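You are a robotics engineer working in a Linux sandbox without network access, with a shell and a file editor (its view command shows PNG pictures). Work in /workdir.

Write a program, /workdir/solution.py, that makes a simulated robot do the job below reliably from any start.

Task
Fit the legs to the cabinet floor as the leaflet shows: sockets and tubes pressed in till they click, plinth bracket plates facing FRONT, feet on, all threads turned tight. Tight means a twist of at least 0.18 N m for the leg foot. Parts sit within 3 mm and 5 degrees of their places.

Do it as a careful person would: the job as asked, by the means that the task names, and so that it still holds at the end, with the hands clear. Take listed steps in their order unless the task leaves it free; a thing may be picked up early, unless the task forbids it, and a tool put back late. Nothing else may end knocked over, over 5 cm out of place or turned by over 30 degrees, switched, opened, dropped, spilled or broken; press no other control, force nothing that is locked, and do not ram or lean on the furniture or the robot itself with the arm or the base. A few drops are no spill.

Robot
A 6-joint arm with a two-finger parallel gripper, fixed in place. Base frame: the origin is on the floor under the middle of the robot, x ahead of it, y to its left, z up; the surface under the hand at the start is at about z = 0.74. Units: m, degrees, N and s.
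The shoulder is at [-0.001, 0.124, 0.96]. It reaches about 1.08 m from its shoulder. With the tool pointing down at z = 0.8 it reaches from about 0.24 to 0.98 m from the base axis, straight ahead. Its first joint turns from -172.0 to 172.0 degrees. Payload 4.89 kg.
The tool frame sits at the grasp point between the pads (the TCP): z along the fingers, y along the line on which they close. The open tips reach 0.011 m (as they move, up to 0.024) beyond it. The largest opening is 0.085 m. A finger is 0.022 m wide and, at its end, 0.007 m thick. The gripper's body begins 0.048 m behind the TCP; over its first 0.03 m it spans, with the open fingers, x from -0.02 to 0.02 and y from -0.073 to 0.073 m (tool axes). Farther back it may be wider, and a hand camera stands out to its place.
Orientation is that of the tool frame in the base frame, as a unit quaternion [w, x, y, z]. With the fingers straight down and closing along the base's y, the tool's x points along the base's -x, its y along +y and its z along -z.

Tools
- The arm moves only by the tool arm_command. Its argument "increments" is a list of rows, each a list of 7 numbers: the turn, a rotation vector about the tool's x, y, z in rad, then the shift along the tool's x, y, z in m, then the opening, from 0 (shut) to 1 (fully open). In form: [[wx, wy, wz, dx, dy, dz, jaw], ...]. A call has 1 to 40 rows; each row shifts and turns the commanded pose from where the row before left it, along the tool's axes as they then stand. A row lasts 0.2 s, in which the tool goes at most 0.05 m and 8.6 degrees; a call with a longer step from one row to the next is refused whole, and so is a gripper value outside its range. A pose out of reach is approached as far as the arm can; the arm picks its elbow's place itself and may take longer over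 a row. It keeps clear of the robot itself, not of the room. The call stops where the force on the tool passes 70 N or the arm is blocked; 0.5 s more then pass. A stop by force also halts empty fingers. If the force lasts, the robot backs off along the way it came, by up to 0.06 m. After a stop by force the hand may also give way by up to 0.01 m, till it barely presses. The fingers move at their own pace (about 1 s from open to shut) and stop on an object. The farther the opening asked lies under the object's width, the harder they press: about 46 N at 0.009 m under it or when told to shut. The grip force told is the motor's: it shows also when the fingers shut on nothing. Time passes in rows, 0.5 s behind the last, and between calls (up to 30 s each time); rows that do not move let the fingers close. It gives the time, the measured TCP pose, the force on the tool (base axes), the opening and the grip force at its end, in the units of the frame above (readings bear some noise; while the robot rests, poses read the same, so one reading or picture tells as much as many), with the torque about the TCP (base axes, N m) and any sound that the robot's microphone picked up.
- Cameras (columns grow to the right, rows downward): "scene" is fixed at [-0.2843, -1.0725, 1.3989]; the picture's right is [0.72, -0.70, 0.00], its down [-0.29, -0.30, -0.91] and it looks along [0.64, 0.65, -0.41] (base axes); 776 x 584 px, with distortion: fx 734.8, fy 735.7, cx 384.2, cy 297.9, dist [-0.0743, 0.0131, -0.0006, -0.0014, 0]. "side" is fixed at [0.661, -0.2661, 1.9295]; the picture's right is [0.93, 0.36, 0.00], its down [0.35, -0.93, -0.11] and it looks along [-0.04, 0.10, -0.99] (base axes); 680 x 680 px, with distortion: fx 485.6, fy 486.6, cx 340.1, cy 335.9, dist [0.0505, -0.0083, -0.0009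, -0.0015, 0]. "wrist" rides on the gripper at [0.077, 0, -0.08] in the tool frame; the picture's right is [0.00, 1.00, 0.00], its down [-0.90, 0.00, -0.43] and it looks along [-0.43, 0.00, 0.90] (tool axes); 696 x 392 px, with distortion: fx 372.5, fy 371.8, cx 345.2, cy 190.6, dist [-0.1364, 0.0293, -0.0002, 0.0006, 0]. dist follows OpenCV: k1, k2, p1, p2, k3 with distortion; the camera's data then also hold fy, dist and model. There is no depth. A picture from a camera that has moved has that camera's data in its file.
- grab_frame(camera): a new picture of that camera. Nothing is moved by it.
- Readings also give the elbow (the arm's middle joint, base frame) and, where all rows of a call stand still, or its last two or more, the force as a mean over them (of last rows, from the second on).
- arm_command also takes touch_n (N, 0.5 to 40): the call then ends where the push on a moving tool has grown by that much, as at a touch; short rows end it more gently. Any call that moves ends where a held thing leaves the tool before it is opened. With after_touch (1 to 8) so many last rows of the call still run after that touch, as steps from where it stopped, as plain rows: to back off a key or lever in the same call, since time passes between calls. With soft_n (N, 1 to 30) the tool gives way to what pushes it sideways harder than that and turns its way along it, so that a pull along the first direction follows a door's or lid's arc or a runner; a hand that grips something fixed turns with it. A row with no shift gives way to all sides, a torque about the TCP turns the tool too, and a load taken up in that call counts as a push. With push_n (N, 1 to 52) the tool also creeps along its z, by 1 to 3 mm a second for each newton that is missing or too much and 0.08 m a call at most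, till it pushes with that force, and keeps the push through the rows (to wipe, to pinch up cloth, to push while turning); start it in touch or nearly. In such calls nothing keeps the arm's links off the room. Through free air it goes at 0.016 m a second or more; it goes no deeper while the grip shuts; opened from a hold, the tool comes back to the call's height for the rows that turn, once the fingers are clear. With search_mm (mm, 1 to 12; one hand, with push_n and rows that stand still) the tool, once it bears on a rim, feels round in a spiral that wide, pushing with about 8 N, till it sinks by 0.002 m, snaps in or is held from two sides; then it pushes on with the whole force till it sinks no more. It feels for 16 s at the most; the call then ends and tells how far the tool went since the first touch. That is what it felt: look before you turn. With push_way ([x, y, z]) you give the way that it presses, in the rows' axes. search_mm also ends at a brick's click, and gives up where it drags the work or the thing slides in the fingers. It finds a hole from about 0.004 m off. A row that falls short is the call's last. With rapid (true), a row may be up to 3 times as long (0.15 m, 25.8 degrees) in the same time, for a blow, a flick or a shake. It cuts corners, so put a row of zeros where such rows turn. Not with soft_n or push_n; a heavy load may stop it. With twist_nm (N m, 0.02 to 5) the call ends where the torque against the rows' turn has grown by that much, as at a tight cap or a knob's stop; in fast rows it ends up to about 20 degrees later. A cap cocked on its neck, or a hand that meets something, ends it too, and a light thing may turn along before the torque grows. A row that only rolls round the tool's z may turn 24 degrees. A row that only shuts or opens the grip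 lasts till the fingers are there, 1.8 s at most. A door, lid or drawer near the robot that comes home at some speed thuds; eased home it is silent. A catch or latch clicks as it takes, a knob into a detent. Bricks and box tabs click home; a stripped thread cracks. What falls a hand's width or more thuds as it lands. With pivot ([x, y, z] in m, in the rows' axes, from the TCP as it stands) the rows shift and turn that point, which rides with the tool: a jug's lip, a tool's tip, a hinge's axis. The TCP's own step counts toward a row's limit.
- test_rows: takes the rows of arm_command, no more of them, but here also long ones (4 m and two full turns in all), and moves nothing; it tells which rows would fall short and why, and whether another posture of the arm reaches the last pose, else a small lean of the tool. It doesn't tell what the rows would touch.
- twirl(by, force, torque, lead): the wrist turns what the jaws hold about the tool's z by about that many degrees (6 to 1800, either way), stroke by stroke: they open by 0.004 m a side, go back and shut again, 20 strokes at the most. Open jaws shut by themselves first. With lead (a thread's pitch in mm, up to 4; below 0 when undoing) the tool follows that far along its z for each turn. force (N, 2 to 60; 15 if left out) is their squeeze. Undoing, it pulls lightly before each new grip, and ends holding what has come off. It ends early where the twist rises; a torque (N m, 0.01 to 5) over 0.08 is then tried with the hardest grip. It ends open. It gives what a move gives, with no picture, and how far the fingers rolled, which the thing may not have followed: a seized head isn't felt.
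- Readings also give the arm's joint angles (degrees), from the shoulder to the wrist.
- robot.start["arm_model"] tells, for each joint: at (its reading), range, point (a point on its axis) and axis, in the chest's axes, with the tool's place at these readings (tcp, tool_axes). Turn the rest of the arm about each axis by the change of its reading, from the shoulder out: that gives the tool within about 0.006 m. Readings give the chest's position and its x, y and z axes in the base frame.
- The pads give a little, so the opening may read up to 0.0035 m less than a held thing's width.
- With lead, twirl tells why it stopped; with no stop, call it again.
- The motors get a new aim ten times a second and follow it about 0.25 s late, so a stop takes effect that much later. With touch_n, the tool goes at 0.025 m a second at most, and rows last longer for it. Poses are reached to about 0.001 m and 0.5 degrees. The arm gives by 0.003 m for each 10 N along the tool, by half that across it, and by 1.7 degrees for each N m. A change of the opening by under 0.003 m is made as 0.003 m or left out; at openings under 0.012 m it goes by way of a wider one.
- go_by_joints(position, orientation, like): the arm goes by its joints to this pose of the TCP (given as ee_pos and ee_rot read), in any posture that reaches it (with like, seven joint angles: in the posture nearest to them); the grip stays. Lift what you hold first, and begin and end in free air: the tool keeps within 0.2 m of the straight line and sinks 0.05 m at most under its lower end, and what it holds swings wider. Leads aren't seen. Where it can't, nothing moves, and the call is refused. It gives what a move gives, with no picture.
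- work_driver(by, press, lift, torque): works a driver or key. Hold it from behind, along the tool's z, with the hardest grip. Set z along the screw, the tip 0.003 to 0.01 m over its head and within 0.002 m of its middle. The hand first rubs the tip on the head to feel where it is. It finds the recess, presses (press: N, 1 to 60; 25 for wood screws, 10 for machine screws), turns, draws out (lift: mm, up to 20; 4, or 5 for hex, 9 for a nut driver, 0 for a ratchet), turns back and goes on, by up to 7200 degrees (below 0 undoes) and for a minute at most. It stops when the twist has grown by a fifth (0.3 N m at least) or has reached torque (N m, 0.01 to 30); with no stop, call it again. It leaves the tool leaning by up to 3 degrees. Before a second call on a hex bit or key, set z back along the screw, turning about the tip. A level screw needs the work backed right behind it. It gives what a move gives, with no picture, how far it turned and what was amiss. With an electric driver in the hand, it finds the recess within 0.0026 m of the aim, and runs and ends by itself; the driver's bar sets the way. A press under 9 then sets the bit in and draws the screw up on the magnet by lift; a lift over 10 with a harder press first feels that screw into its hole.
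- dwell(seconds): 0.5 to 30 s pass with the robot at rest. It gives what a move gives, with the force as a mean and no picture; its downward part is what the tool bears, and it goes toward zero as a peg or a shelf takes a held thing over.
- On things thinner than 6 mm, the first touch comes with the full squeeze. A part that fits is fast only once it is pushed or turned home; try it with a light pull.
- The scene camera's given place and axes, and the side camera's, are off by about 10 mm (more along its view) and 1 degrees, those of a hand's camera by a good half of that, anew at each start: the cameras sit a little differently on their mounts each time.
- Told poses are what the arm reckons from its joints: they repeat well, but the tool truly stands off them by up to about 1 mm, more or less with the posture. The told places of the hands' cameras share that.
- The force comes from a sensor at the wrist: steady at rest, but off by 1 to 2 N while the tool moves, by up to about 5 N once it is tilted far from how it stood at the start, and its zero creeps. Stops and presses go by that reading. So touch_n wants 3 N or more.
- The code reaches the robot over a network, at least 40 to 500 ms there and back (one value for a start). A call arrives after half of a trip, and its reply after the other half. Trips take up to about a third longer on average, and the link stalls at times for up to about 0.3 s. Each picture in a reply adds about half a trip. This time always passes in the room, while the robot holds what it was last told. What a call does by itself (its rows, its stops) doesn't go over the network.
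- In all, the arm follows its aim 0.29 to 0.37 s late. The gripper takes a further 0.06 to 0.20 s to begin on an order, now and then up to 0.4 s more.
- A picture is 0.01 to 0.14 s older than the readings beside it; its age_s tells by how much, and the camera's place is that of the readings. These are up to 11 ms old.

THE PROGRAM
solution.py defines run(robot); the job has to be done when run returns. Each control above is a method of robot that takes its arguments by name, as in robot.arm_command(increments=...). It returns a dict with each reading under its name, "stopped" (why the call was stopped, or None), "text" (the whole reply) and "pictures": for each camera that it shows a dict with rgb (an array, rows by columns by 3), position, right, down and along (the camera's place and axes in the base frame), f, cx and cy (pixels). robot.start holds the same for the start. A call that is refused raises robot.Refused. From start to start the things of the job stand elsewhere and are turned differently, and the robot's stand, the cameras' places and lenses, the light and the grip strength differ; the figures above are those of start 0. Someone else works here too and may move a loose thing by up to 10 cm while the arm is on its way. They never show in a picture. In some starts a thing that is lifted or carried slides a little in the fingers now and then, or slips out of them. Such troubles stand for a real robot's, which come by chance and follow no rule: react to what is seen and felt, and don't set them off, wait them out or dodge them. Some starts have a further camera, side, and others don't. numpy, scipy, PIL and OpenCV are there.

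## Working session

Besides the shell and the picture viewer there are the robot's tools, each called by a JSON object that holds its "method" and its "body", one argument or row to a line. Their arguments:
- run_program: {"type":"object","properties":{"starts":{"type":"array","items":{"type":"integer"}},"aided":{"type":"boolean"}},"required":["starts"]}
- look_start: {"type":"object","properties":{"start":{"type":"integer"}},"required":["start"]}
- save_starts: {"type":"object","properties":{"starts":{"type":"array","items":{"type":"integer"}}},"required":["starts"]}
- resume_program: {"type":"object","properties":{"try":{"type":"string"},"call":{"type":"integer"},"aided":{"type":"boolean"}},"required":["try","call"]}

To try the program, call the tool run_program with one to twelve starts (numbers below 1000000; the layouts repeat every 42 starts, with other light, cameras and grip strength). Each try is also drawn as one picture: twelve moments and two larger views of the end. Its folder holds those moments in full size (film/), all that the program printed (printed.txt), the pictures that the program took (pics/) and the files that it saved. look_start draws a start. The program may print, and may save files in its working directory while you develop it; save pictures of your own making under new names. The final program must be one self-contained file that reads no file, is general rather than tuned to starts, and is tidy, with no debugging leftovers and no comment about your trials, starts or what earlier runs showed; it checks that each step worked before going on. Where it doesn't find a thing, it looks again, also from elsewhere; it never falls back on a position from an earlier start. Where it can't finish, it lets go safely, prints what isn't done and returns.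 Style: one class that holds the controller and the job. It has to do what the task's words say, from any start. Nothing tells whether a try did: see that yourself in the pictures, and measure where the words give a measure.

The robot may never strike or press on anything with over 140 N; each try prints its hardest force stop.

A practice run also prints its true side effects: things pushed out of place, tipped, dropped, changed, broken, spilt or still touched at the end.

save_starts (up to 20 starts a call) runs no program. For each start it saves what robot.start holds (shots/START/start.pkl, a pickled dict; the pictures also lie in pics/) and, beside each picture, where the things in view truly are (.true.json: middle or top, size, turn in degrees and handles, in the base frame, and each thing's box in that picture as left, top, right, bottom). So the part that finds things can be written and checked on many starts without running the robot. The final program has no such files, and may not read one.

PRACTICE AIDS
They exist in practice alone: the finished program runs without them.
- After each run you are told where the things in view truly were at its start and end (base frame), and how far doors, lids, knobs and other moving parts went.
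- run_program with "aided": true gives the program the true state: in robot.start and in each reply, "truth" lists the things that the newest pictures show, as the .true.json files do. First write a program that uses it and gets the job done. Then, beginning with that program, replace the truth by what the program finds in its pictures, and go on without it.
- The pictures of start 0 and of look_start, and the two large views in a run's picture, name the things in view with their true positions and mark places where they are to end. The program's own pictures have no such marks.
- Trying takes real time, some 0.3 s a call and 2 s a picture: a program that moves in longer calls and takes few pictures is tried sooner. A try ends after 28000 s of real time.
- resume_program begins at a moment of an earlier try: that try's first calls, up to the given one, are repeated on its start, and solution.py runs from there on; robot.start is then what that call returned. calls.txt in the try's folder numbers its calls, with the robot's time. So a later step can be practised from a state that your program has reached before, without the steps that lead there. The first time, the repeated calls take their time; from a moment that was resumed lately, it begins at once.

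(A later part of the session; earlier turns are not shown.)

```bash
cd /workdir && cat dev/src/45_look.py dev/src/50_plan.py dev/src/60_handle.py
```

```text
    # ----------------------------------------------------------------------------- looking

    def look(self, eye, target, spin=0):
        """A picture of the target from near the eye (bench frame), as a list: empty if out of reach."""
        eye, target, things = apply(self.bench, eye), apply(self.bench, target), self.surroundings()
        for pull, more in product((0, 0.04, -0.04, 0.08, -0.08, 0.14, 0.2, 0.3), (0, 20, -20, 180, 90, -90)):
            camera = shift(*eye + pull * inward(eye))
            along = unit(target - camera[:3, 3])
            right = unit(np.cross((self.bench @ turn("z", spin + more))[:3, 0], along))
            camera[:3, :3] = np.c_[right, np.cross(along, right), along]
            tool = camera @ inverse(CAMERA)
            if self.room(things, finger_balls(FULL_OPEN), [tool], 0.1) > 0.02 and self.route(tool):
                self.travel(tool)
                self.set_jaw(FULL_OPEN)
                return [self.photo()]
        return []

    def sightings(self):
        """Rough bench frames: from the fixed cameras, then places all round the robot to look at."""
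        for camera in self.robot.start["pictures"]:
            picture = self.robot.grab_frame(camera=camera)["pictures"][camera]
            yield self.spot_floor(self.prepare(picture, np.eye(4)))
        for pan in (0, 45, -45):
            yield turn("z", pan) @ shift(0.65, 0, TABLE)

    def adopt(self, bench):
        """Takes the bench frame for good, leaving room for a leaflet that has not been seen yet."""
        if bench is not None:
            self.bench, self.leaflet = bench, placed([box((0.2, 0.46), (-0.32, 0.32), (0, 0.27))], bench)
        return bench is not None

    def find_bench(self):
        for bench in self.sightings():
            views = self.look((-0.08, 0, 0.55), (0.02, 0, 0)) if self.adopt(bench) else []
            if not views or not self.adopt(self.spot_floor(views[0])):
                continue
            spots = project(views[0], apply(self.bench, circle(0.06, FLOOR[2])))
            white = np.array([np.median(sample(channel, spots)) for channel in cv2.split(views[0].rgb)])
            self.cast = self.cast * white / white[1]
            for eye, spin in (((0, 0), -135), ((-0.1, 0.1), -45), ((-0.1, -0.1), 45), ((0, 0), 135)):
                views += self.look((*eye, 0.46), (0, 0, 0), spin)
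            for side in (1, -1):
                views += self.look((-0.08, -0.135 - 0.07 * side, 0.2), (*HOLES[3], FLOOR[2]), 90 * side)
            if self.calibrate(views):
                self.floor = self.bench @ shift(z=FLOOR[2])
                self.leaflet = self.spot_leaflet(views[1:5]) or self.leaflet
                return self.sweep()
        raise RuntimeError("the cabinet floor was not found")

    def take_stock(self, views):
        """Renews what is known of the loose parts, as far as the views show their places."""
        found = self.find_parts(views) if views else []
        for part in self.loose:
            same = [new for new in found if gap(new.pose, part.pose) < 0.03]
            for new in same:
                new.misses = part.misses
            if not same and all(self.shows(view, part) is None for view in views):
                found.append(part)
        self.loose = found

    def sweep(self):
        """Looks over the whole bench."""
        self.take_stock([view for y in np.linspace(-0.5, 0.5, 8)
                         for view in self.look((0, 0.9 * y, 0.45), (0.02, y, 0), 90 * np.sign(y))])
        self.unsure = False

    def look_around(self, place):
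        """Looks at a place from three sides."""
        target = apply(inverse(self.bench), place[:3, 3]) * [1, 1, 0]
        self.take_stock([view for spin in (-75, 0, 75)
                         for view in self.look(target + apply(turn("z", spin), (-0.09, 0, 0.36)), target, spin)])

    def confirm(self, part):
        """Measures the part from close by; tells whether it and its neighbours lie as was thought."""
        view = self.photo()
        for other in self.loose:
            agrees = self.shows(view, other)
            if agrees is not None and agrees < 0.5 and gap(other.pose, part.pose) < 0.2:
                return False
        pose, _ = self.locate(part, part.views + [view])
        if part.kind == "tube" and 45 < lean(pose) < 135 and self.ring_lead(pose, [view]) < -0.01:
            pose = pose @ turn("y", 180)
        unchanged = gap(pose, part.pose) < 0.005 and twist(pose, part.pose) < 8
        part.pose = pose
        return unchanged and (self.shows(view, part) or 1) > 0.75

    def track_floor(self, view):
        """Follows the floor within the play that its cleats leave it."""
        parts = solids_of(self.fitted + self.loose) + (placed(solids_of([self.held]), self.tool) if self.held else [])
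        view = Record(**{**vars(view), "hidden": np.maximum(view.hidden, cover(view, parts, 6))})
        floor, share = self.fit(FLOOR_TOP, self.floor, [view], (0.001, 0.001, 0.00001, 0.01, 0.01, 0.3), 0.004)
        if share > 0.6:
            for part in self.fitted:
                part.pose = floor @ inverse(self.floor) @ part.pose
            self.floor = floor

    def measure_held(self, view):
        """Measures how the part sits in the fingers."""
        held, tool, best = self.held, self.tool, (0.45, None)
        pinch = shift(z=tip_reach(held.width) - 0.01)
        for tilt, slid in product((0, 12, -12, 25, -25, 45, -45), (0, 0.008)):
            start = tool @ shift(z=slid) @ pinch @ turn("y", tilt) @ inverse(pinch) @ held.pose
            slack = (0.006, 0.001, 0.004, 1, 8, 8 if held.kind == "bracket" else 1)
            pose, share = self.fit(PARTS[held.kind], start, [view], slack, 0.006, tool)
            score = share * np.append(self.likeness(Record(kind=held.kind, pose=pose), view)[1], 0).mean()
            best = max(best, (score, pose), key=lambda option: option[0])
            if score > 0.7:
                break
        if best[1] is None:
            raise RuntimeError(f"the {held.kind} does not sit in the fingers as it was taken")
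        held.pose = inverse(tool) @ best[1]

    # ---------------------------------------------------------------------------- planning

    def seat(self, kind, leg):
        return self.floor @ shift(*HOLES[leg], PARTS[kind].seat)

    def best_grasp(self, part, aim, admit, skew=0):
        """The best grasp of the part, or None.

        aim: how the part is to stand afterward. admit(grip, width) gives the further cost of a
        grip, or None where it is of no use. skew: how far the closing jaws are to swivel the part.
        """
        poses, widths, costs = grips(part.kind)
        start = swivelled(part.pose if part.kind == "bracket" else levelled(part.pose), skew)
        tools = start @ poses
        tilts = np.degrees(np.arccos(-np.array([tools[:, 2, 2], (aim @ poses)[:, 2, 2]]).clip(-1, 1)))
        costs = costs + ((tilts / 45) ** 2).sum(0) + (tools[:, 2, 1] / 0.4) ** 2 + 100 * (tilts.max(0) > 66)
        around, top = gathered(self.obstacles(part)), gathered(placed([TOP], self.bench))
        lying, gripped = (gathered(placed(PARTS[part.kind].solids, pose)) for pose in (part.pose, start))
        best = Record(cost=50)
        for index in np.argsort(costs):
            tool, width = tools[index], widths[index]
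            if costs[index] >= best.cost:
                break
            q, shut = joints(tool, 0.07), finger_balls(width + 0.004)
            if q is None or min(clearance(top, shut, tool) - 0.0005, clearance(gripped, shut, tool)) < 0.0012:
                continue
            if self.room(around, shut, [tool, shift(z=LIFT * (part.leg is None)) @ tool], 0.07) < 0.001:
                continue
            way = [tool @ shift(z=-back) for back in (0, 0.01, 0.025, 0.045, STAND_OFF)]
            free, play = max((min(play, self.room(around, finger_balls(width + 2 * play), way, 0.07)), play)
                             for play in ((0.025,) if skew else (0.009, 0.0055, 0.003)))
            cost = (costs[index] + 4 * ramp(free, 0.009, 0) ** 2 + 0.03 * abs(q[5]) + ramp(q[2], 0.6, 0.1)
                    + 2 * ramp(clearance(top, shut, tool), 0.004, 0.001))
            tips = finger_balls(width + 2 * play)
            if free < 0.001 or cost >= best.cost or min(self.room(solids, tips, way) for solids in (lying, top)) < 0.001:
                continue
            further = admit(poses[index], width)
            if further is not None and cost + further < best.cost:
                best = Record(part=part, grip=poses[index], reach=inverse(part.pose) @ tool, width=width,
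                              opening=width + 2 * play, cost=cost + further, free=free)
        return best if best.cost < 50 else None

    def setting(self, kind, grip, width, place, things):
        """The best pose of the part at the place, turned about the upright, and its cost; or None."""
        tips, options = finger_balls(width + RELEASE), []
        for yaw in range(0, 360, 10):
            pose = swivelled(place, yaw)
            q = joints(pose @ grip, 0.12)
            if q is not None:
                strain = 0.03 * abs(q[5]) + 0.1 * abs(q[2] - 1.5) + 0.1 * abs(q[4] - 1.57)
                strain += 0.4 * bool(self.held and twist(self.tool, pose @ grip) > 6)
                options.append((strain + (0.6 + abs(wrapped(yaw)) / 200) * (kind == "bracket" and yaw > 0), pose))
        best = Record(cost=50)
        for cost, pose in sorted(options, key=lambda option: option[0]):
            if cost >= best.cost - 0.3:
                break
            tool = pose @ grip
            way = [tool, tool @ shift(z=-0.025), tool @ shift(z=-0.05), shift(z=PARTS[kind].entry + HOVER) @ tool]
            if self.room(things, tips, way, 0.12) > 0.002:
                cost += 2 * ramp(self.room(things, HAND_BALLS, [tool]), 0.015, 0)
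                best = min(best, Record(cost=cost, pose=pose), key=lambda option: option.cost)
        return best if best.cost < 50 else None

    def plan_move(self, part, place, skew=0):
        """The best grasp that takes the part to the place in one go, or None."""
        things, known = gathered(self.obstacles(part) + placed([TOP], self.bench)), {}

        def admit(grip, width):
            alike = tuple(grip[2 if lean(place) < 1 and part.kind != "bracket" else slice(3)].round(4).flat)
            if alike not in known:
                known[alike] = self.setting(part.kind, grip, width, place, things)
            return known[alike] and known[alike].cost

        return self.best_grasp(part, place, admit, skew)

    def lay_bys(self, kind):
        """The poses in which a part may be put down on a clear spot within easy reach."""
        spots = apply(self.bench, np.mgrid[-0.34:0.3:0.02, -0.54:0.55:0.02, :1].reshape(3, -1).T)
        free = np.min([distance(solid, spots + [0, 0, 0.01]) for solid in self.obstacles()], axis=0)
        away = np.abs(np.hypot(*(spots - SHOULDER).T[:2]) - 0.58)
        spot = shift(*spots[np.argmax(np.minimum(free, 0.13) - 0.2 * away)])
        return [spot @ shift(z=resting_height(kind, rest)) @ rest for rest in PARTS[kind].relays]

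    def plan_fetch(self, kind, place):
        """The best grasp of a loose part of the kind, for the place or else for a lay-by; or None."""
        parts, best = [part for part in self.loose if part.kind == kind], Record(cost=50)
        ways = [(0, place, 0)] + [(4 + lean(pose) / 60, pose, 0) for pose in self.lay_bys(kind)]
        if kind == "tube":
            ways += [(cost + abs(skew) / 10, pose, skew) for cost, pose, _ in ways for skew in (20, -20, 40, -40)]
        for (cost, pose, skew), part in product(sorted(ways, key=lambda way: way[0]), parts):
            cost += 2 * part.misses
            grasp = cost < best.cost and (not skew or 60 < lean(part.pose) < 120) and self.plan_move(part, pose, skew)
            if grasp and grasp.cost + cost < best.cost:
                best, grasp.cost = grasp, grasp.cost + cost
        return best if best.cost < 50 else None

    # ---------------------------------------------------------------------------- handling

    def searches(self):
        """Ever wider looks for a part, one after each yield."""
        if not self.unsure:
            yield
        yield self.sweep()
        for x, y in product((0.24, -0.22, 0), (0.42, -0.42, 0)):
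            yield self.look_around(self.bench @ shift(x, y))

    def take(self, kind, place):
        """Picks up a loose part of the kind."""
        for _ in range(6):
            grasp = next(filter(None, (self.plan_fetch(kind, place) for _ in self.searches())), None)
            if grasp is None:
                raise RuntimeError(f"no {kind} was found that the hand can take")
            part = grasp.part
            self.set_jaw(min(self.jaw, grasp.opening))
            self.travel(part.pose @ grasp.reach @ shift(z=-STAND_OFF))
            self.set_jaw(grasp.opening)
            if self.confirm(part):
                part.misses += 1
                self.pinch(part.pose @ grasp.reach, grasp.width)
                self.loose = [other for other in self.loose if other is not part]
                self.held = Record(kind=kind, pose=inverse(grasp.grip), width=grasp.width)
                return self.move(shift(z=LIFT) @ self.tool, 0.008)
            self.look_around(part.pose)
        raise RuntimeError(f"the {kind} is never where it was seen")

    def pinch(self, tool, width):
        """Takes the open hand to the pose and shuts it on something of that width."""
        opening = self.jaw
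        if self.feel(tool, 6) and gap(self.tool, tool) > 0.003:
            self.move(tool @ shift(z=-STAND_OFF))
            raise RuntimeError("the fingers met something on their way to a part")
        self.set_jaw(0)
        if abs(self.state["opening"] + 0.001 - width) > 0.004:
            self.command(np.zeros((3, 6)))
        if abs(self.state["opening"] + 0.001 - width) > 0.004:
            self.set_jaw(opening)
            self.move(tool @ shift(z=-STAND_OFF))
            raise RuntimeError("the fingers missed the part")

    def let_go(self):
        self.held = None
        self.set_jaw(self.state["opening"] + RELEASE + 0.001)
        self.move(self.tool @ shift(z=-0.05), 0.01)

    def hover(self, place):
        """Holds the part over a place (floor frame); gives the tool pose that sets it there, or None."""
        held = self.held
        for measured in range(5):
            setting = self.setting(held.kind, inverse(held.pose), held.width, self.floor @ place, self.surroundings())
            if setting is None:
                return None
            aim = setting.pose @ inverse(held.pose)
            above = shift(z=PARTS[held.kind].entry + HOVER) @ aim
            if measured and gap(self.tool, above) < 0.005 and twist(self.tool, above) < 5:
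                self.move(above, within=0.0006)
                return aim
            self.travel(above)
            view = self.photo()
            self.measure_held(view)
            self.track_floor(view)
        raise RuntimeError(f"the {held.kind} keeps shifting in the fingers")

    def insert(self, leg):
        """Sets the held part loosely into its place; tells whether its grip allowed that."""
        kind = self.held.kind
        model = PARTS[kind]
        for _ in range(3):
            aim = self.hover(shift(*HOLES[leg], model.seat + model.loose))
            if aim is None:
                return False
            stuck = aim[2, 3] + (model.entry - model.loose) / 2
            self.feel(shift(z=-0.003) @ aim)
            if self.tool[2, 3] > stuck:
                self.command(np.zeros((2, 6)), push_n=9, search_mm=4, push_way=(-self.tool[2, :3]).tolist())
            if self.tool[2, 3] < stuck:
                self.let_go()
                return True
            self.move(shift(z=HOVER) @ self.tool)
        return False

    def lay_by(self):
        """Puts the held part down on a clear spot, to be taken anew."""
        for place in self.lay_bys(self.held.kind):
            aim = self.hover(inverse(self.floor) @ place)
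            if aim is not None:
                self.feel(shift(z=-0.001) @ aim, 4)
                self.let_go()
                return self.look_around(place)
        raise RuntimeError(f"the {self.held.kind} cannot be put down as it is held")

    def empty_hand(self):
        """Sets down whatever is still in the fingers, by touch, and opens them."""
        if self.held and self.state["opening"] > 0.002:
            self.held.width = 0
            spot = self.lay_bys(self.held.kind)[0]
            self.travel(self.upright(shift(*spot[:2, 3], TABLE + 0.14)))
            self.feel(shift(z=-0.14) @ self.tool, 4)
        if self.jaw == 0:
            self.let_go()
```

```bash
cd /workdir && cat dev/src/70_job.py dev/src/80_run.py dev/src/90_debug.py dev/ed.py dev/lg.sh dev/off.py; ls runs | tail -20
```

```text
    # ----------------------------------------------------------------------------- the job

    @staticmethod
    def upright(place, roll=0):
        """The tool pointing straight down at the place, with the last joint at about roll."""
        x, y, _ = place[:3, 3] - SHOULDER
        pan = np.degrees(np.arctan2(y, x) - np.arcsin(SIDE_STEP / np.hypot(x, y)))
        return shift(*place[:3, 3]) @ turn("z", pan) @ DOWN @ turn("z", roll)

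    def inspect(self, kind, leg):
        """Looks at the leg from above; gives its part of that kind if it stands there, else None."""
        model = PARTS[kind]
        part = Record(kind=kind, pose=self.seat(kind, leg) @ shift(z=model.loose), leg=leg, views=[], misses=0)
        self.fitted = [other for other in self.fitted if (other.kind, other.leg) != (kind, leg)] + [part]
        if kind == "bracket":
            target = np.r_[HOLES[leg], FLOOR[2] + model.seat]
            views = [view for spin in (-40, 40)
                     for view in self.look(target + apply(turn("z", spin), (-0.13, 0, 0.2)), target, spin)]
            starts = [self.seat(kind, leg) @ turn("z", yaw) for yaw in ANY_TURN]
        else:
            self.travel(self.upright(part.pose @ shift(z=model.top + 0.06)))
            views = [self.photo()]
            self.track_floor(views[0])
            starts = [self.seat(kind, leg) @ shift(z=z) for z in np.arange(0, model.loose, 0.007)]
        slack = (0.002, 0.002, 0.003, 2, 2, 15)
        part.pose, share = max((self.fit(model, start, views, slack) for start in starts), key=lambda found: found[1])
        off = inverse(self.seat(kind, leg)) @ part.pose
        agrees = max((self.shows(view, part) or 0 for view in views), default=0)
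        if share > 0.5 and agrees > 0.7 and np.hypot(*off[:2, 3]) < 0.005 and lean(off) < 12:
            return part
        self.fitted.pop()
        return None

    def bring(self, kind, leg):
        """Sees to it that a part of the kind stands on the leg, and gives it."""
        part = (kind, leg) in self.offered and self.inspect(kind, leg)
        self.offered.add((kind, leg))
        for _ in range(4):
            if part:
                return part
            self.take(kind, self.seat(kind, leg) @ shift(z=PARTS[kind].loose))
            if self.insert(leg):
                part = self.inspect(kind, leg)
                self.unsure = not part
            else:
                self.lay_by()
        raise RuntimeError(f"the {kind} does not go into its place")

    def touch_top(self, kind, leg, roll=0):
        """Sets the fingertips on the part and gives its height over its seat."""
        opening = TIP_SPREAD[kind]
        home = self.upright(self.seat(kind, leg) @ shift(z=PARTS[kind].top + tip_reach(opening)), roll)
        self.travel(shift(z=PARTS[kind].entry + 0.012) @ home)
        self.set_jaw(opening)
        self.move(shift(z=PARTS[kind].entry + 0.005) @ home, within=0.0007)
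        if not self.feel(shift(z=-0.006) @ home, 4):
            raise RuntimeError(f"the fingertips did not find the {kind}")
        return self.tool[2, 3] - home[2, 3]

    def lift_off(self):
        """Ends a push and takes the fingertips off the part."""
        self.move(shift(z=0.04) @ self.tool, within=0.005)

    def press_in(self, kind, leg):
        if (kind, leg) not in self.offered:
            self.heard = ""
        self.bring(kind, leg)
        if self.touch_top(kind, leg) > 0.009:
            raise RuntimeError(f"the {kind} stands too high to be pressed")
        for _ in range(2):
            self.command(np.zeros((10, 6)), push_n=52)
            if "snap" in self.heard or "click" in self.heard:
                return self.lift_off()
        self.lift_off()
        raise RuntimeError(f"the {kind} did not click")

    def fit_bracket(self, leg, lead, tolerance):
        """Has a bracket on the leg with its plate facing FRONT, turned anticlockwise by lead."""
        for _ in range(4):
            part = self.bring("bracket", leg)
            seat = self.seat("bracket", leg)
            error = wrapped(heading(part.pose) - heading(seat) - lead)
            if abs(error) < tolerance and abs(part.pose[2, 3] - seat[2, 3]) < 0.004:
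                return
            start = shift(z=max(0, part.pose[2, 3] - seat[2, 3])) @ seat
            stages = [start @ turn("z", lead + error - step) for step in np.linspace(0, np.clip(error, -90, 90), 16)]
            part.pose, things = stages[0], gathered(self.obstacles(part))
            grasp = self.best_grasp(part, seat, lambda grip, width: 0 if self.room(
                things, finger_balls(width + RELEASE), [stage @ grip for stage in stages[::3]], 0.07) > 0.001 else None)
            if grasp is None:
                break
            self.travel(part.pose @ grasp.reach @ shift(z=-STAND_OFF))
            self.set_jaw(grasp.opening)
            self.pinch(part.pose @ grasp.reach, grasp.width)
            self.follow([stage @ inverse(part.pose) @ self.tool for stage in stages])
            if start[2, 3] > seat[2, 3] + 0.002:
                self.feel(seat @ inverse(start) @ self.tool, 10)
            self.let_go()
        raise RuntimeError("the bracket cannot be turned to face FRONT")

    def screw_on(self, leg):
        """Sets a foot on the leg and turns it down until it meets the tube."""
        self.bring("foot", leg)
        _, width, _, _ = PARTS["foot"].holds[0]
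        for _ in range(8):
            height = self.touch_top("foot", leg, -160)
            self.move(shift(z=0.008) @ self.tool)
            self.set_jaw(width + 0.016)
            self.pinch(self.upright(self.seat("foot", leg) @ shift(z=height + 0.026), -160), width)
            free = self.command([[0, 0, np.radians(8), 0, 0, PITCH * 8 / 360]] * 40, twist_nm=0.08, push_n=10)
            self.let_go()
            if not free and height < PITCH + 0.001:
                return
        raise RuntimeError("the foot does not run down its thread")

    def tighten(self, leg):
        """Turns the foot tight, bearing down on it so that the socket does not turn along."""
        for _ in range(4):
            height = self.touch_top("foot", leg, -30)
            idle = self.state["moment"][2]
            self.command(np.zeros((8, 6)), push_n=48)
            self.command([[0, 0, np.radians(2), 0, 0, 0]] * 30, push_n=48, twist_nm=TIGHT - 0.02)
            torque = self.state["moment"][2] - idle
            self.lift_off()
            if torque > TIGHT - 0.04 and height < 0.0025:
                return
        raise RuntimeError("the foot does not come tight")

    def attempt(self, name, step, *details):
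        """Tries a step until it is done, a few times at most; tells whether it is."""
        for _ in range(6):
            try:
                self.empty_hand()
                step(*details)
                return True
            except (RuntimeError, self.robot.Refused) as trouble:
                print(f"{name}: {trouble}")
                self.unsure = True
        return False

    def withdraw(self):
        if self.bench is not None:
            self.travel(self.upright(self.bench @ shift(-0.2, 0, 0.35)))
        self.set_jaw(FULL_OPEN)

    def run(self):
        legs = dict(enumerate(("rear left", "rear right", "front left", "front right")))
        steps = [("finding the floor", self.find_bench)]
        steps += [(f"{legs[leg]} {kind}", self.press_in, kind, leg) for kind in ("socket", "tube") for leg in legs]
        steps += [(f"{legs[leg]} bracket", self.fit_bracket, leg, BRACKET_LEAD, 1.5) for leg in FRONT_LEGS]
        steps += [(f"{legs[leg]} foot", self.screw_on, leg) for leg in legs]
        steps += [(f"tightening the {legs[leg]} foot", self.tighten, leg) for leg in legs]
        steps += [(f"checking the {legs[leg]} bracket", self.fit_bracket, leg, 0, 3) for leg in FRONT_LEGS]
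        while steps and self.attempt(*steps[0]):
            steps.pop(0)
        self.attempt("withdrawing", self.withdraw)
        print("Not done: " + ", ".join(step[0] for step in steps) if steps else "All four legs are fitted.")


def run(robot):
    LegFitter(robot).run()


import time, pickle, traceback
class Spy:
    def __init__(s, robot):
        s.r, s.start, s.Refused, s.truth, s.n, s.pics, s.calls = robot, robot.start, robot.Refused, [], 0, [], 0
        s.log = open('log.txt', 'w')
    def say(s, *a): print(*a, file=s.log, flush=True)
    def arm_command(s, **k):
        o = s.r.arm_command(**k); s.truth = o.get('truth', s.truth); s.calls += 1
        s.say('   .', s.calls, 't%.0f' % o['clock'], len(k['increments']), {a: np.round(b, 2).tolist() for a, b in k.items() if a != 'increments'} or '', o['ee_pos'], 'F', o['wrist_force'], 'M', o['moment'], 'o', o['opening'], o['finger_force'], o.get('heard', ''), (o['stopped'] or '')[:70], 'REACH' if 'reach' in o['text'] else '')
        return o
    def grab_frame(s, camera):
        o = s.r.grab_frame(camera=camera); s.truth = o.get('truth', s.truth); s.calls += 1
        return o
mm = lambda v: (np.asarray(v) * 1e3).round(1).tolist()
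class Debug(LegFitter):
    def err(s, kind, pose):
        T = [t for t in s.robot.truth if kind in t['name']]
        if not T: return ''
        c = pose[:3, 3] - (.0055 * pose[:3, 0] if kind == 'bracket' else 0) - [0, 0, .009 * (kind == 'floor')]
        t = min(T, key=lambda t: np.linalg.norm(c - t['centre']))
        return 'ERR %s tilt %.0f/%s' % (mm(c - t['centre']), lean(pose), t['tilt']) + (' yaw %.1f' % wrapped(heading(pose) - t['yaw'] - 90) if kind in ('bracket', 'floor') else '')
    def photo(s):
        s.view = super().photo(); s.view.call = s.robot.calls; return s.view
    def shot(s, tag, view=None):
        view = view or s.view
        im = (255 * (view.rgb[:, :, ::-1].clip(0, 255) / 255) ** .7).astype(np.uint8).copy()
        items = [(solids_of([p]), (0, 255, 0)) for p in s.loose] + [(solids_of([p]), (255, 255, 0)) for p in s.fitted] + [(s.leaflet[:1], (0, 0, 255)), (placed(FLOOR_TOP.solids, s.floor), (255, 0, 0))]
        if s.held: items.append((placed(solids_of([s.held]), s.tool), (0, 0, 255)))
        for solids, col in items:
            if apply(inverse(view.pose), solids[0].pose[:3, 3])[2] < .04: continue
            for u in project(view, outline(view, solids)[0]).round().astype(int):
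                if 0 <= u[0] < im.shape[1] and 0 <= u[1] < im.shape[0]: im[u[1], u[0]] = col
        cv2.imwrite('d%04d_%s.jpg' % (view.call, tag), im, [1, 93])
    def calibrate(s, views):
        ok = super().calibrate(views); s.robot.say('calib', ok, mm(s.mount[:3, 3]), s.err('floor', s.bench @ shift(z=.018))); return ok
    def take_stock(s, views):
        t = time.time(); super().take_stock(views)
        s.robot.say('stock', len(views), len(s.leaflet), '%.0fs' % (time.time() - t), ' '.join('%s%d(%d,%d)%d/%.1f' % (p.kind[0], lean(p.pose), *(apply(inverse(s.bench), p.pose[:3, 3])[:2] * 1e3), p.gain, p.share) for p in sorted(s.loose, key=lambda p: p.kind)))
        for v in views: s.shot('stock', v)
    def plan_fetch(s, kind, place):
        t = time.time(); g = super().plan_fetch(kind, place)
        s.robot.say('plan', kind, '%.0fs' % (time.time() - t), g and 'lean %d cost %.1f tilt %d/%d free %.1f w%d o%d' % (lean(g.part.pose), g.cost, 180 - lean(g.part.pose @ g.reach), 180 - lean(g.grip), g.free * 1e3, g.width * 1e3, g.opening * 1e3))
        if not g: s.dump('noplan')
        return g
    def confirm(s, part):
        old = part.pose; ok = super().confirm(part); s.shot('confirm')
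        s.robot.say('confirm', ok, mm(part.pose[:3, 3] - old[:3, 3]), '%.0f' % twist(old, part.pose), 'shows %.2f' % (s.shows(s.view, part) or -1), s.err(part.kind, part.pose)); return ok
    def fit(s, *a, **k):
        r = super().fit(*a, **k); s.shares = (getattr(s, 'shares', []) + [round(float(r[1]), 2)])[-30:]; return r
    def measure_held(s, view):
        old = s.held.pose; s.shares = []
        try: super().measure_held(view)
        finally:
            s.shot('held'); s.robot.say('held', s.held.kind, mm(s.held.pose[:3, 3] - old[:3, 3]), '%.1f' % twist(old, s.held.pose), s.shares, 'like %.2f' % s.likeness(Record(kind=s.held.kind, pose=s.tool @ s.held.pose), view)[1].mean(), s.err(s.held.kind, s.tool @ s.held.pose))
    def track_floor(s, view):
        super().track_floor(view); d = inverse(s.bench) @ s.floor
        s.robot.say('floor', mm(d[:2, 3]), '%.2f' % heading(d), s.shares[-1], s.err('floor', s.floor))
    def inspect(s, kind, leg):
        s.shares = []; p = super().inspect(kind, leg); s.shot('inspect'); d = p and inverse(s.seat(kind, leg)) @ p.pose
        s.robot.say('inspect', kind, leg, max(s.shares[1:], default=0), p and '%s lean %.1f yaw %.1f shows %.2f %s' % (mm(d[:3, 3]), lean(d), heading(d), s.shows(s.view, p) or 0, s.err(kind, p.pose))); return p
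    def touch_top(s, *a):
        h = super().touch_top(*a); s.robot.say('top', a, mm(h), s.yaws(a[1])); return h
    def yaws(s, leg):
        return [(t['name'][4:8], t['centre'][2], t['yaw'], t['tilt']) for t in s.robot.truth if np.hypot(*(s.seat('foot', leg)[:2, 3] - t['centre'][:2])) < .015]
    def tighten(s, leg):
        super().tighten(leg); s.robot.say('tight', s.yaws(leg))
    def dump(s, tag):
        d = {k: v for k, v in vars(s).items() if k not in ('robot', 'view', 'state', 'skip')}
        for k in ('loose', 'fitted'): d[k] = [Record(**{**vars(p), 'views': []}) for p in d[k]]
        pickle.dump(d, open('s%04d_%s.pkl' % (s.robot.calls, tag), 'wb'))
    def attempt(s, name, step, *a):
        if s.skip:
            if name != s.skip: return True
            s.skip = None
        s.robot.say('=====', name, 'call', s.robot.calls); s.name = name; s.dump('step')
        def logged(*a):
            try: step(*a)
            except Exception as e:
                s.robot.say('TROUBLE', e, [f.name for f in traceback.extract_tb(e.__traceback__)][1:]); raise
        return super().attempt(name, logged, *a)
RESUME = None
def run(robot):
    t = time.time(); d = Debug(Spy(robot)); d.skip = None
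    if RESUME:
        import base64; vars(d).update(pickle.loads(base64.b64decode(RESUME))); d.skip = d.name
    d.run(); print('real %d s, clock %d, calls %d' % (time.time() - t, d.state['clock'], d.robot.calls))
def sub(f,a,b,n=1):
    f='/workdir/dev/src/'+f; s=open(f).read(); assert a in s,(f,a); open(f,'w').write(s.replace(a,b) if n==0 else s.replace(a,b,n))
def between(f,a,b,new):
    f='/workdir/dev/src/'+f; s=open(f).read(); i=s.index(a); j=s.index(b,i) if b else len(s); open(f,'w').write(s[:i]+new+s[j:])
#!/bin/bash
# lg.sh run from_call to_call
awk -v a=$2 -v b=$3 '$1=="."{c=$2} c>=a&&c<=b' /workdir/runs/$1/log.txt | sed 's/^   //; s/stopped in row/row/; s/the force on the tool changed by as much.*/touch/; s/, / /g; s/\[0\./[./; s/ 0\./ ./g; s/-0\./-./g' | tr -d "'" | cut -c1-${4:-170}
import pickle,sys,time
sys.path.insert(0,'/workdir/tmp'); from truth import things
S='/workdir/dev/src/'
exec(''.join(open(f).read() for f in sorted(__import__('glob').glob(S+'[0-7]*.py'))))
def tbench(s):
    S=[t for t in things(s) if t['name']=='leg socket']; c=np.mean([t['centre'][:2] for t in S],0)
    return shift(*c,TABLE)@turn('z',S[0]['yaw']+90)@shift(.06,-.32)
def load(s):
    B,pics=pickle.load(open(f'/workdir/runs/008_start{s}/pics.pkl','rb'))
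    p=LegFitter(Record(start={})); p.bench=B; p.cast=np.ones(3,np.float32); p.mount=np.eye(4); p.fitted=[]; p.leaflet=[]; p.state={'opening':.085}
    def ph(i):
        p.robot=Record(grab_frame=lambda camera:{'pictures':{'wrist':pics[i]}}); return p.photo()
    V=[ph(i) for i in range(7)]; p.ok=p.calibrate(V)
    u=project(V[1],apply(p.bench,(0,0,.018))).astype(int); w=V[1].rgb[u[1]-20:u[1]+20,u[0]-20:u[0]+20].mean((0,1)); p.cast=w/w[1]
    return p,[ph(i) for i in range(len(pics))]
SETS=(2,5,8,10,14,17,20,21,22,23,26,29)
def draw(view,items,sc=2):
    im=cv2.resize((255*(view.rgb[:,:,::-1].clip(0,255)/255)**.7).astype(np.uint8),None,fx=sc,fy=sc,interpolation=cv2.INTER_CUBIC)
    for solids,col in items:
        pts,_=outline(view,solids)
        for u in ((project(view,pts)+.5)*sc-.5).round().astype(int):
            if 0<=u[0]<im.shape[1] and 0<=u[1]<im.shape[0]: im[u[1],u[0]]=col
    return im
def compare(s,found,side):
    B=tbench(s); T=[t for t in things(s) if t['name'].split()[0] in('leg','plinth')]; o=[]
    for f in found:
        t=min(T,key=lambda t:np.linalg.norm(f.pose[:3,3]-t['centre'])); c=f.pose[:3,3]-(.0055*f.pose[:3,0] if f.kind=='bracket' else 0)
        d=(c-t['centre'])*1e3; t['hit']=1; da=lean(f.pose)-t['tilt']
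        if f.kind=='bracket': da=wrapped(heading(f.pose)-t['yaw']-90)
        bad=f.kind not in t['name'] or np.linalg.norm(d)>3.5 or abs(da)>6
        o.append('%s%d/%.1f'%(f.kind[0],f.gain,f.share)+(' BAD%s%d'%(d.round(),da) if bad else ''))
    for t in T:
        if 'hit' not in t and (t['name'] in('leg tube','leg socket'))==(side=='L'): o.append('MISS '+t['name']+str(t['tilt']))
    return ' '.join(o)
def tparts(s,p=None,V=None):
    out=[]
    for t in things(s):
        k=t['name'].split()[-1]
        if k not in PARTS: continue
        P=shift(*t['centre'])
        if k=='bracket': P=P@turn('z',t['yaw']+90)@shift(.0055)
        elif k=='tube': P=P@turn('z',t['yaw'])@turn('y',t['tilt'])
        elif t['tilt']>5 and p:
            inner=np.vstack([apply(x.pose,.88*x.points[::6]) for x in PARTS[k].solids])
            P=max((P@turn('z',a)@turn('y',t['tilt']) for a in range(0,360,5)),key=lambda Q:p.coloured(V[7:10],apply(Q,inner),'grey').mean())
        out.append(Record(kind=k,pose=P,t=t,misses=0,leg=None))
    return out
import json,glob
def at(run,call,opening=None):
    R='/workdir/runs/'+run; f=[x for x in sorted(glob.glob(R+'/s*.pkl')) if int(x.split('/')[-1][1:5])<=call][-1]
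    p=LegFitter(Record(start={})); vars(p).update(pickle.load(open(f,'rb')))
    import re
    L=[l for l in open(R+'/log.txt') if l.startswith('   .') and int(l.split()[1])<=call][-1]
    p.state={'opening':float(re.search(r' o (\S+)',L).group(1))}
    def ph(call):
        call=sum('grab_frame' in l for l in open(R+'/calls.txt').read().split('\n')[:call])
        call=sorted({int(x.split('/')[-1].split('_')[0]) for x in glob.glob(R+'/pics/*.png')})[call]
        pic=json.load(open(R+'/pics/%03d_wrist.json'%call)); pic['rgb']=cv2.imread(R+'/pics/%03d_wrist.png'%call)[:,:,::-1]
        p.robot=Record(grab_frame=lambda camera:{'pictures':{'wrist':pic}}); v=p.photo()
        T=v.told@inverse(CAMERA); x,y,z,w=Rotation.from_matrix(T[:3,:3]).as_quat(); p.state.update(ee_pos=T[:3,3],ee_rot=[w,x,y,z]); return v
    p.ph=ph
    return p
004_start1
005_start1
006_start1
007_start1
008_start10
008_start14
008_start17
008_start2
008_start20
008_start21
008_start22
008_start23
008_start26
008_start29
008_start5
008_start8
009_start1
009_start2
010_start1
011_start1
```

```bash
cd /workdir && grep -v '^   \.' runs/009_start1/log.txt | cut -c1-200 | head -90; cat tmp/exp.py
```

```text
===== finding the floor call 0
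calib True [1.5, -6.0, 3.2] ERR [-1.0, -1.5, 0.0] tilt 0/0 yaw -0.2
stock 8 3 13s b0(85,-371)1436/0.9 b0(85,-258)1429/0.9 f0(201,-272)1703/1.0 f0(28,-464)1376/0.8 f66(-186,-240)1155/0.9 f0(-108,-425)885/0.8 s0(-14,364)1925/1.0 s0(-14,274)1894/1.0 s0(-105,364)1840/1.0 
===== rear left socket call 31
plan socket 1s lean 0 cost 0.0 tilt 0/0 free 9.0 w44 o62
confirm True [0.1, 0.1, -0.0] 4 shows 0.96 ERR [0.1, -1.5, 0.5] tilt 0/0
held socket [0.2, -0.4, -1.1] 1.0 [1.0] like 0.94 ERR [0.1, -1.5, 0.4] tilt 1/1
floor [0.1, 0.3] 0.03 1.0 ERR [-0.9, -1.2, 0.0] tilt 0/0 yaw -0.2
floor [0.1, -0.0] 0.24 1.0 ERR [-1.0, -0.5, 0.0] tilt 0/0 yaw 0.1
inspect socket 0 0.99 [0.3, 0.1, 4.4] lean 0.7 yaw -3.2 shows 0.94 ERR [0.2, -1.3, -0.1] tilt 1/1
top ('socket', 0) 4.5 [('sock', 0.77, -93.0, 1)]
===== rear right socket call 56
plan socket 1s lean 0 cost 0.0 tilt 0/0 free 9.0 w44 o62
confirm True [0.0, -0.0, -0.1] 0 shows 0.96 ERR [-0.2, -1.6, 0.5] tilt 0/0
held socket [-0.6, -0.5, -0.8] 0.8 [0.99] like 0.98 ERR [-0.1, -1.1, 0.6] tilt 1/0
floor [0.8, -0.1] 0.28 1.0 ERR [-0.2, -0.6, 0.0] tilt 0/0 yaw 0.1
floor [0.5, 0.0] 0.28 1.0 ERR [-0.6, -0.5, 0.0] tilt 0/0 yaw 0.1
inspect socket 1 1.0 [0.5, -0.3, 5.3] lean 0.4 yaw -1.8 shows 0.97 ERR [-0.8, -1.6, -0.2] tilt 0/1
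top ('socket', 1) 5.3 [('sock', 0.771, -89.0, 1)]
===== front left socket call 77
plan socket 0s lean 0 cost 0.1 tilt 0/0 free 9.0 w44 o62
confirm True [-0.2, 0.2, -0.1] 4 shows 0.96 ERR [-0.1, -1.6, 0.4] tilt 0/0
held socket [-0.2, -0.5, 0.5] 0.7 [1.0] like 0.97 ERR [-0.5, -1.6, -0.2] tilt 1/0
floor [0.6, 0.2] 0.66 1.0 ERR [-1.4, -2.3, 0.0] tilt 0/0 yaw -0.5
held socket [0.4, -0.1, -0.7] 2.3 [1.0] like 0.97 ERR [-0.3, -1.2, 0.2] tilt 2/3
floor [-0.6, 0.2] 1.13 1.0 ERR [-1.6, -1.3, 0.0] tilt 0/0 yaw -0.1
floor [-0.7, -0.0] 1.52 1.0 ERR [-1.7, -1.5, 0.0] tilt 0/0 yaw -0.7
inspect socket 2 0.99 [0.3, -0.1, 5.1] lean 0.5 yaw 0.1 shows 0.98 ERR [-0.5, -1.5, -0.4] tilt 0/1
top ('socket', 2) 5.4 [('sock', 0.771, -101.0, 0)]
===== front right socket call 111
plan socket 0s lean 0 cost 0.0 tilt 0/0 free 9.0 w44 o62
confirm True [-0.2, 0.7, -0.1] 3 shows 0.96 ERR [0.1, -1.3, 0.4] tilt 0/0
held socket [0.6, -0.5, 0.6] 0.6 [1.0] like 0.97 ERR [-0.1, -0.3, 0.0] tilt 0/0
floor [0.1, 0.5] 1.69 1.0 ERR [-0.9, -1.0, 0.0] tilt 0/0 yaw -0.5
floor [-0.3, 0.1] 1.41 1.0 ERR [-0.3, -1.4, 0.0] tilt 0/0 yaw 0.2
inspect socket 3 1.0 [0.3, -0.1, 4.3] lean 0.7 yaw -2.2 shows 0.98 ERR [-0.2, -1.2, -1.2] tilt 1/1
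top ('socket', 3) 4.9 [('sock', 0.771, -92.0, 0)]
===== rear left tube call 135
plan tube 1s lean 0 cost 0.0 tilt 0/0 free 9.0 w34 o52
confirm True [0.0, 0.3, -0.0] 1 shows 0.88 ERR [-0.0, -1.4, 0.5] tilt 0/0
held tube [0.4, -0.5, -0.8] 0.7 [0.94] like 0.90 ERR [0.5, -1.7, 0.3] tilt 0/0
floor [-0.2, 0.1] 1.39 1.0 ERR [-0.2, -1.4, 0.0] tilt 0/0 yaw 0.2
floor [-0.4, 0.2] 1.38 1.0 ERR [-0.4, -1.3, 0.0] tilt 0/0 yaw 0.2
inspect tube 0 0.91 [-0.3, -0.2, 1.1] lean 0.7 yaw 1.1 shows 0.84 ERR [-0.5, -1.7, -0.4] tilt 1/0
top ('tube', 0) 1.0 [('sock', 0.765, -91.0, 0), ('tube', 0.812, -101.0, 0)]
===== rear right tube call 159
plan tube 0s lean 0 cost 0.0 tilt 0/0 free 9.0 w34 o52
confirm True [-0.2, 0.6, -0.1] 8 shows 0.89 ERR [0.4, -1.7, 0.4] tilt 0/0
held tube [0.8, -0.4, -0.5] 0.5 [0.95] like 0.97 ERR [-0.3, -1.0, 2.2] tilt 1/1
floor [0.1, 0.2] 1.35 1.0 ERR [0.1, -1.3, 0.0] tilt 0/0 yaw 0.2
floor [-0.0, 0.5] 1.33 1.0 ERR [-0.1, -1.0, 0.0] tilt 0/0 yaw 0.2
inspect tube 1 0.97 [0.1, 0.3, 0.9] lean 0.4 yaw 0.5 shows 0.96 ERR [-1.3, -0.9, -0.6] tilt 0/0
top ('tube', 1) 1.1 [('sock', 0.765, -87.0, 0), ('tube', 0.812, -113.0, 0)]
===== front left tube call 180
plan tube 1s lean 89 cost 2.6 tilt 29/59 free 9.0 w34 o52
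confirm True [-0.2, 0.7, -0.5] 1 shows 0.95 ERR [0.0, -1.5, -0.5] tilt 90/90
held tube [1.0, -0.5, -0.7] 0.5 [0.99] like 0.97 ERR [-0.4, -1.3, 0.9] tilt 0/1
floor [-0.0, 0.5] 1.33 0.0 ERR [-0.1, -1.0, 0.0] tilt 0/0 yaw 0.2
floor [-1.0, 0.4] 1.33 1.0 ERR [-1.1, -2.1, 0.0] tilt 0/0 yaw 0.1
inspect tube 2 0.95 [0.3, 0.6, 1.4] lean 1.0 yaw 1.9 shows 0.93 ERR [-1.5, -1.1, -0.1] tilt 1/0
top ('tube', 2) 1.2 [('tube', 0.812, -19.0, 0), ('sock', 0.766, -101.0, 0)]
===== front right tube call 205
plan tube 0s lean 90 cost 2.7 tilt 30/59 free 9.0 w34 o52
confirm True [-0.2, 0.4, -0.1] 0 shows 0.98 ERR [0.4, -1.4, -0.0] tilt 90/90
held tube [0.4, -0.5, 1.7] 0.6 [0.91] like 0.89 ERR [-0.9, -2.0, 0.8] tilt 1/0
floor [-1.0, 0.4] 1.33 0.0 ERR [-1.1, -2.1, 0.0] tilt 0/0 yaw 0.1
floor [0.0, -0.0] 1.30 1.0 ERR [-1.0, -0.5, 0.0] tilt 0/0 yaw 0.1
inspect tube 3 0.98 [-0.4, -0.4, 1.2] lean 1.0 yaw 0.1 shows 0.95 ERR [-0.8, -0.5, -0.3] tilt 1/1
top ('tube', 3) 1.0 [('sock', 0.766, -92.0, 0), ('tube', 0.812, 141.0, 0)]
===== front left bracket call 232
plan bracket 0s lean 0 cost 0.4 tilt 0/0 free 9.0 w44 o62
confirm True [-0.3, 0.2, 0.0] 1 shows 0.95 ERR [-0.4, -1.9, 0.1] tilt 0/0 yaw 0.0
held bracket [0.6, -0.5, -1.6] 3.4 [0.98] like 0.96 ERR [-0.1, -1.2, 0.8] tilt 3/0 yaw -0.4
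floor [-0.3, -0.6] 1.19 1.0 ERR [-1.3, -1.1, 0.0] tilt 0/0 yaw 0.0
held bracket [-0.2, 0.1, -0.1] 0.2 [0.97] like 0.99 ERR [-0.1, -0.4, 1.2] tilt 0/3 yaw 0.0
floor [-0.3, -0.6] 1.19 0.0 
stock 3 3 3s b0(-280,-379)1314/0.8 b14(90,-254)329/0.6 f0(27,-464)1348/0.9 f0(-108,-425)1276/0.9 f65(-186,-240)1423/0.9
plan bracket 0s lean 0 cost 0.4 tilt 0/0 free 9.0 w44 o62
confirm True [0.5, -0.1, 0.1] 0 shows 0.96 ERR [-1.0, -0.3, 0.1] tilt 0/0 yaw -0.1
held bracket [0.7, -0.7, 0.2] 3.3 [0.98] like 0.96 ERR [0.0, -1.2, 0.9] tilt 4/0 yaw 0.2
floor [-0.5, -0.7] 1.26 1.0 ERR [-1.5, -1.2, 0.0] tilt 0/0 yaw 0.1
inspect bracket 2 0.92 [0.7, 0.2, 0.0] lean 1.4 yaw 0.0 shows 0.77 ERR [0.2, -1.6, -0.6] tilt 1/0 yaw 0.1
===== front right bracket call 274
plan bracket 0s lean 14 cost 1.2 tilt 4/10 free 9.0 w44 o62
confirm True [-3.6, -0.5, -0.1] 6 shows 0.77 ERR [-3.7, 4.9, 1.7] tilt 21/0 yaw -61.1
TROUBLE the fingers met something on their way to a part ['fit_bracket', 'bring', 'take', 'pinch']
inspect bracket 3 0.29 None
stock 8 3 12s b0(84,-259)1541/0.9 f0(201,-272)1736/1.0 f0(27,-464)1348/0.8 f66(-186,-240)1261/1.0 f0(-108,-425)1033/0.8
plan bracket 0s lean 0 cost 2.4 tilt 0/0 free 9.0 w44 o62
confirm True [-0.1, 0.5, 0.1] 0 shows 0.97 ERR [-1.3, -0.3, 0.1] tilt 0/0 yaw -0.3
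def go(s):
    def show(t): l=s.state; print(t,l['ee_pos'],l['wrist_force'],l['moment'],l['opening'],l['finger_force'],l.get('heard',''),(l['stopped'] or '')[:40])
    s.set_jaw(.085); s.inspect('tube',0)
    top=s.seat('tube',0)@shift(z=.0485)
    for o in (.085,.06,.045,.038):
        s.move(s.upright(top@shift(z=-.02))); s.set_jaw(o); s.feel(s.upright(top@shift(z=-.062)),4); show('touch %.4f'%(top[2,3]-s.tool[2,3]))
    s.set_jaw(.06); s.feel(s.upright(top@shift(z=-.062)),4)
    for f in (20,28,36,44,52,52):
        side=np.array(s.state['wrist_force'])*[1,1,0]@s.tool[:3,:3]*.00015
        s.command([[0,0,0,*side]]+[[0]*6]*3,push_n=f); show(f)
    s.lift_off(); show('off')
Debug.run=go
```

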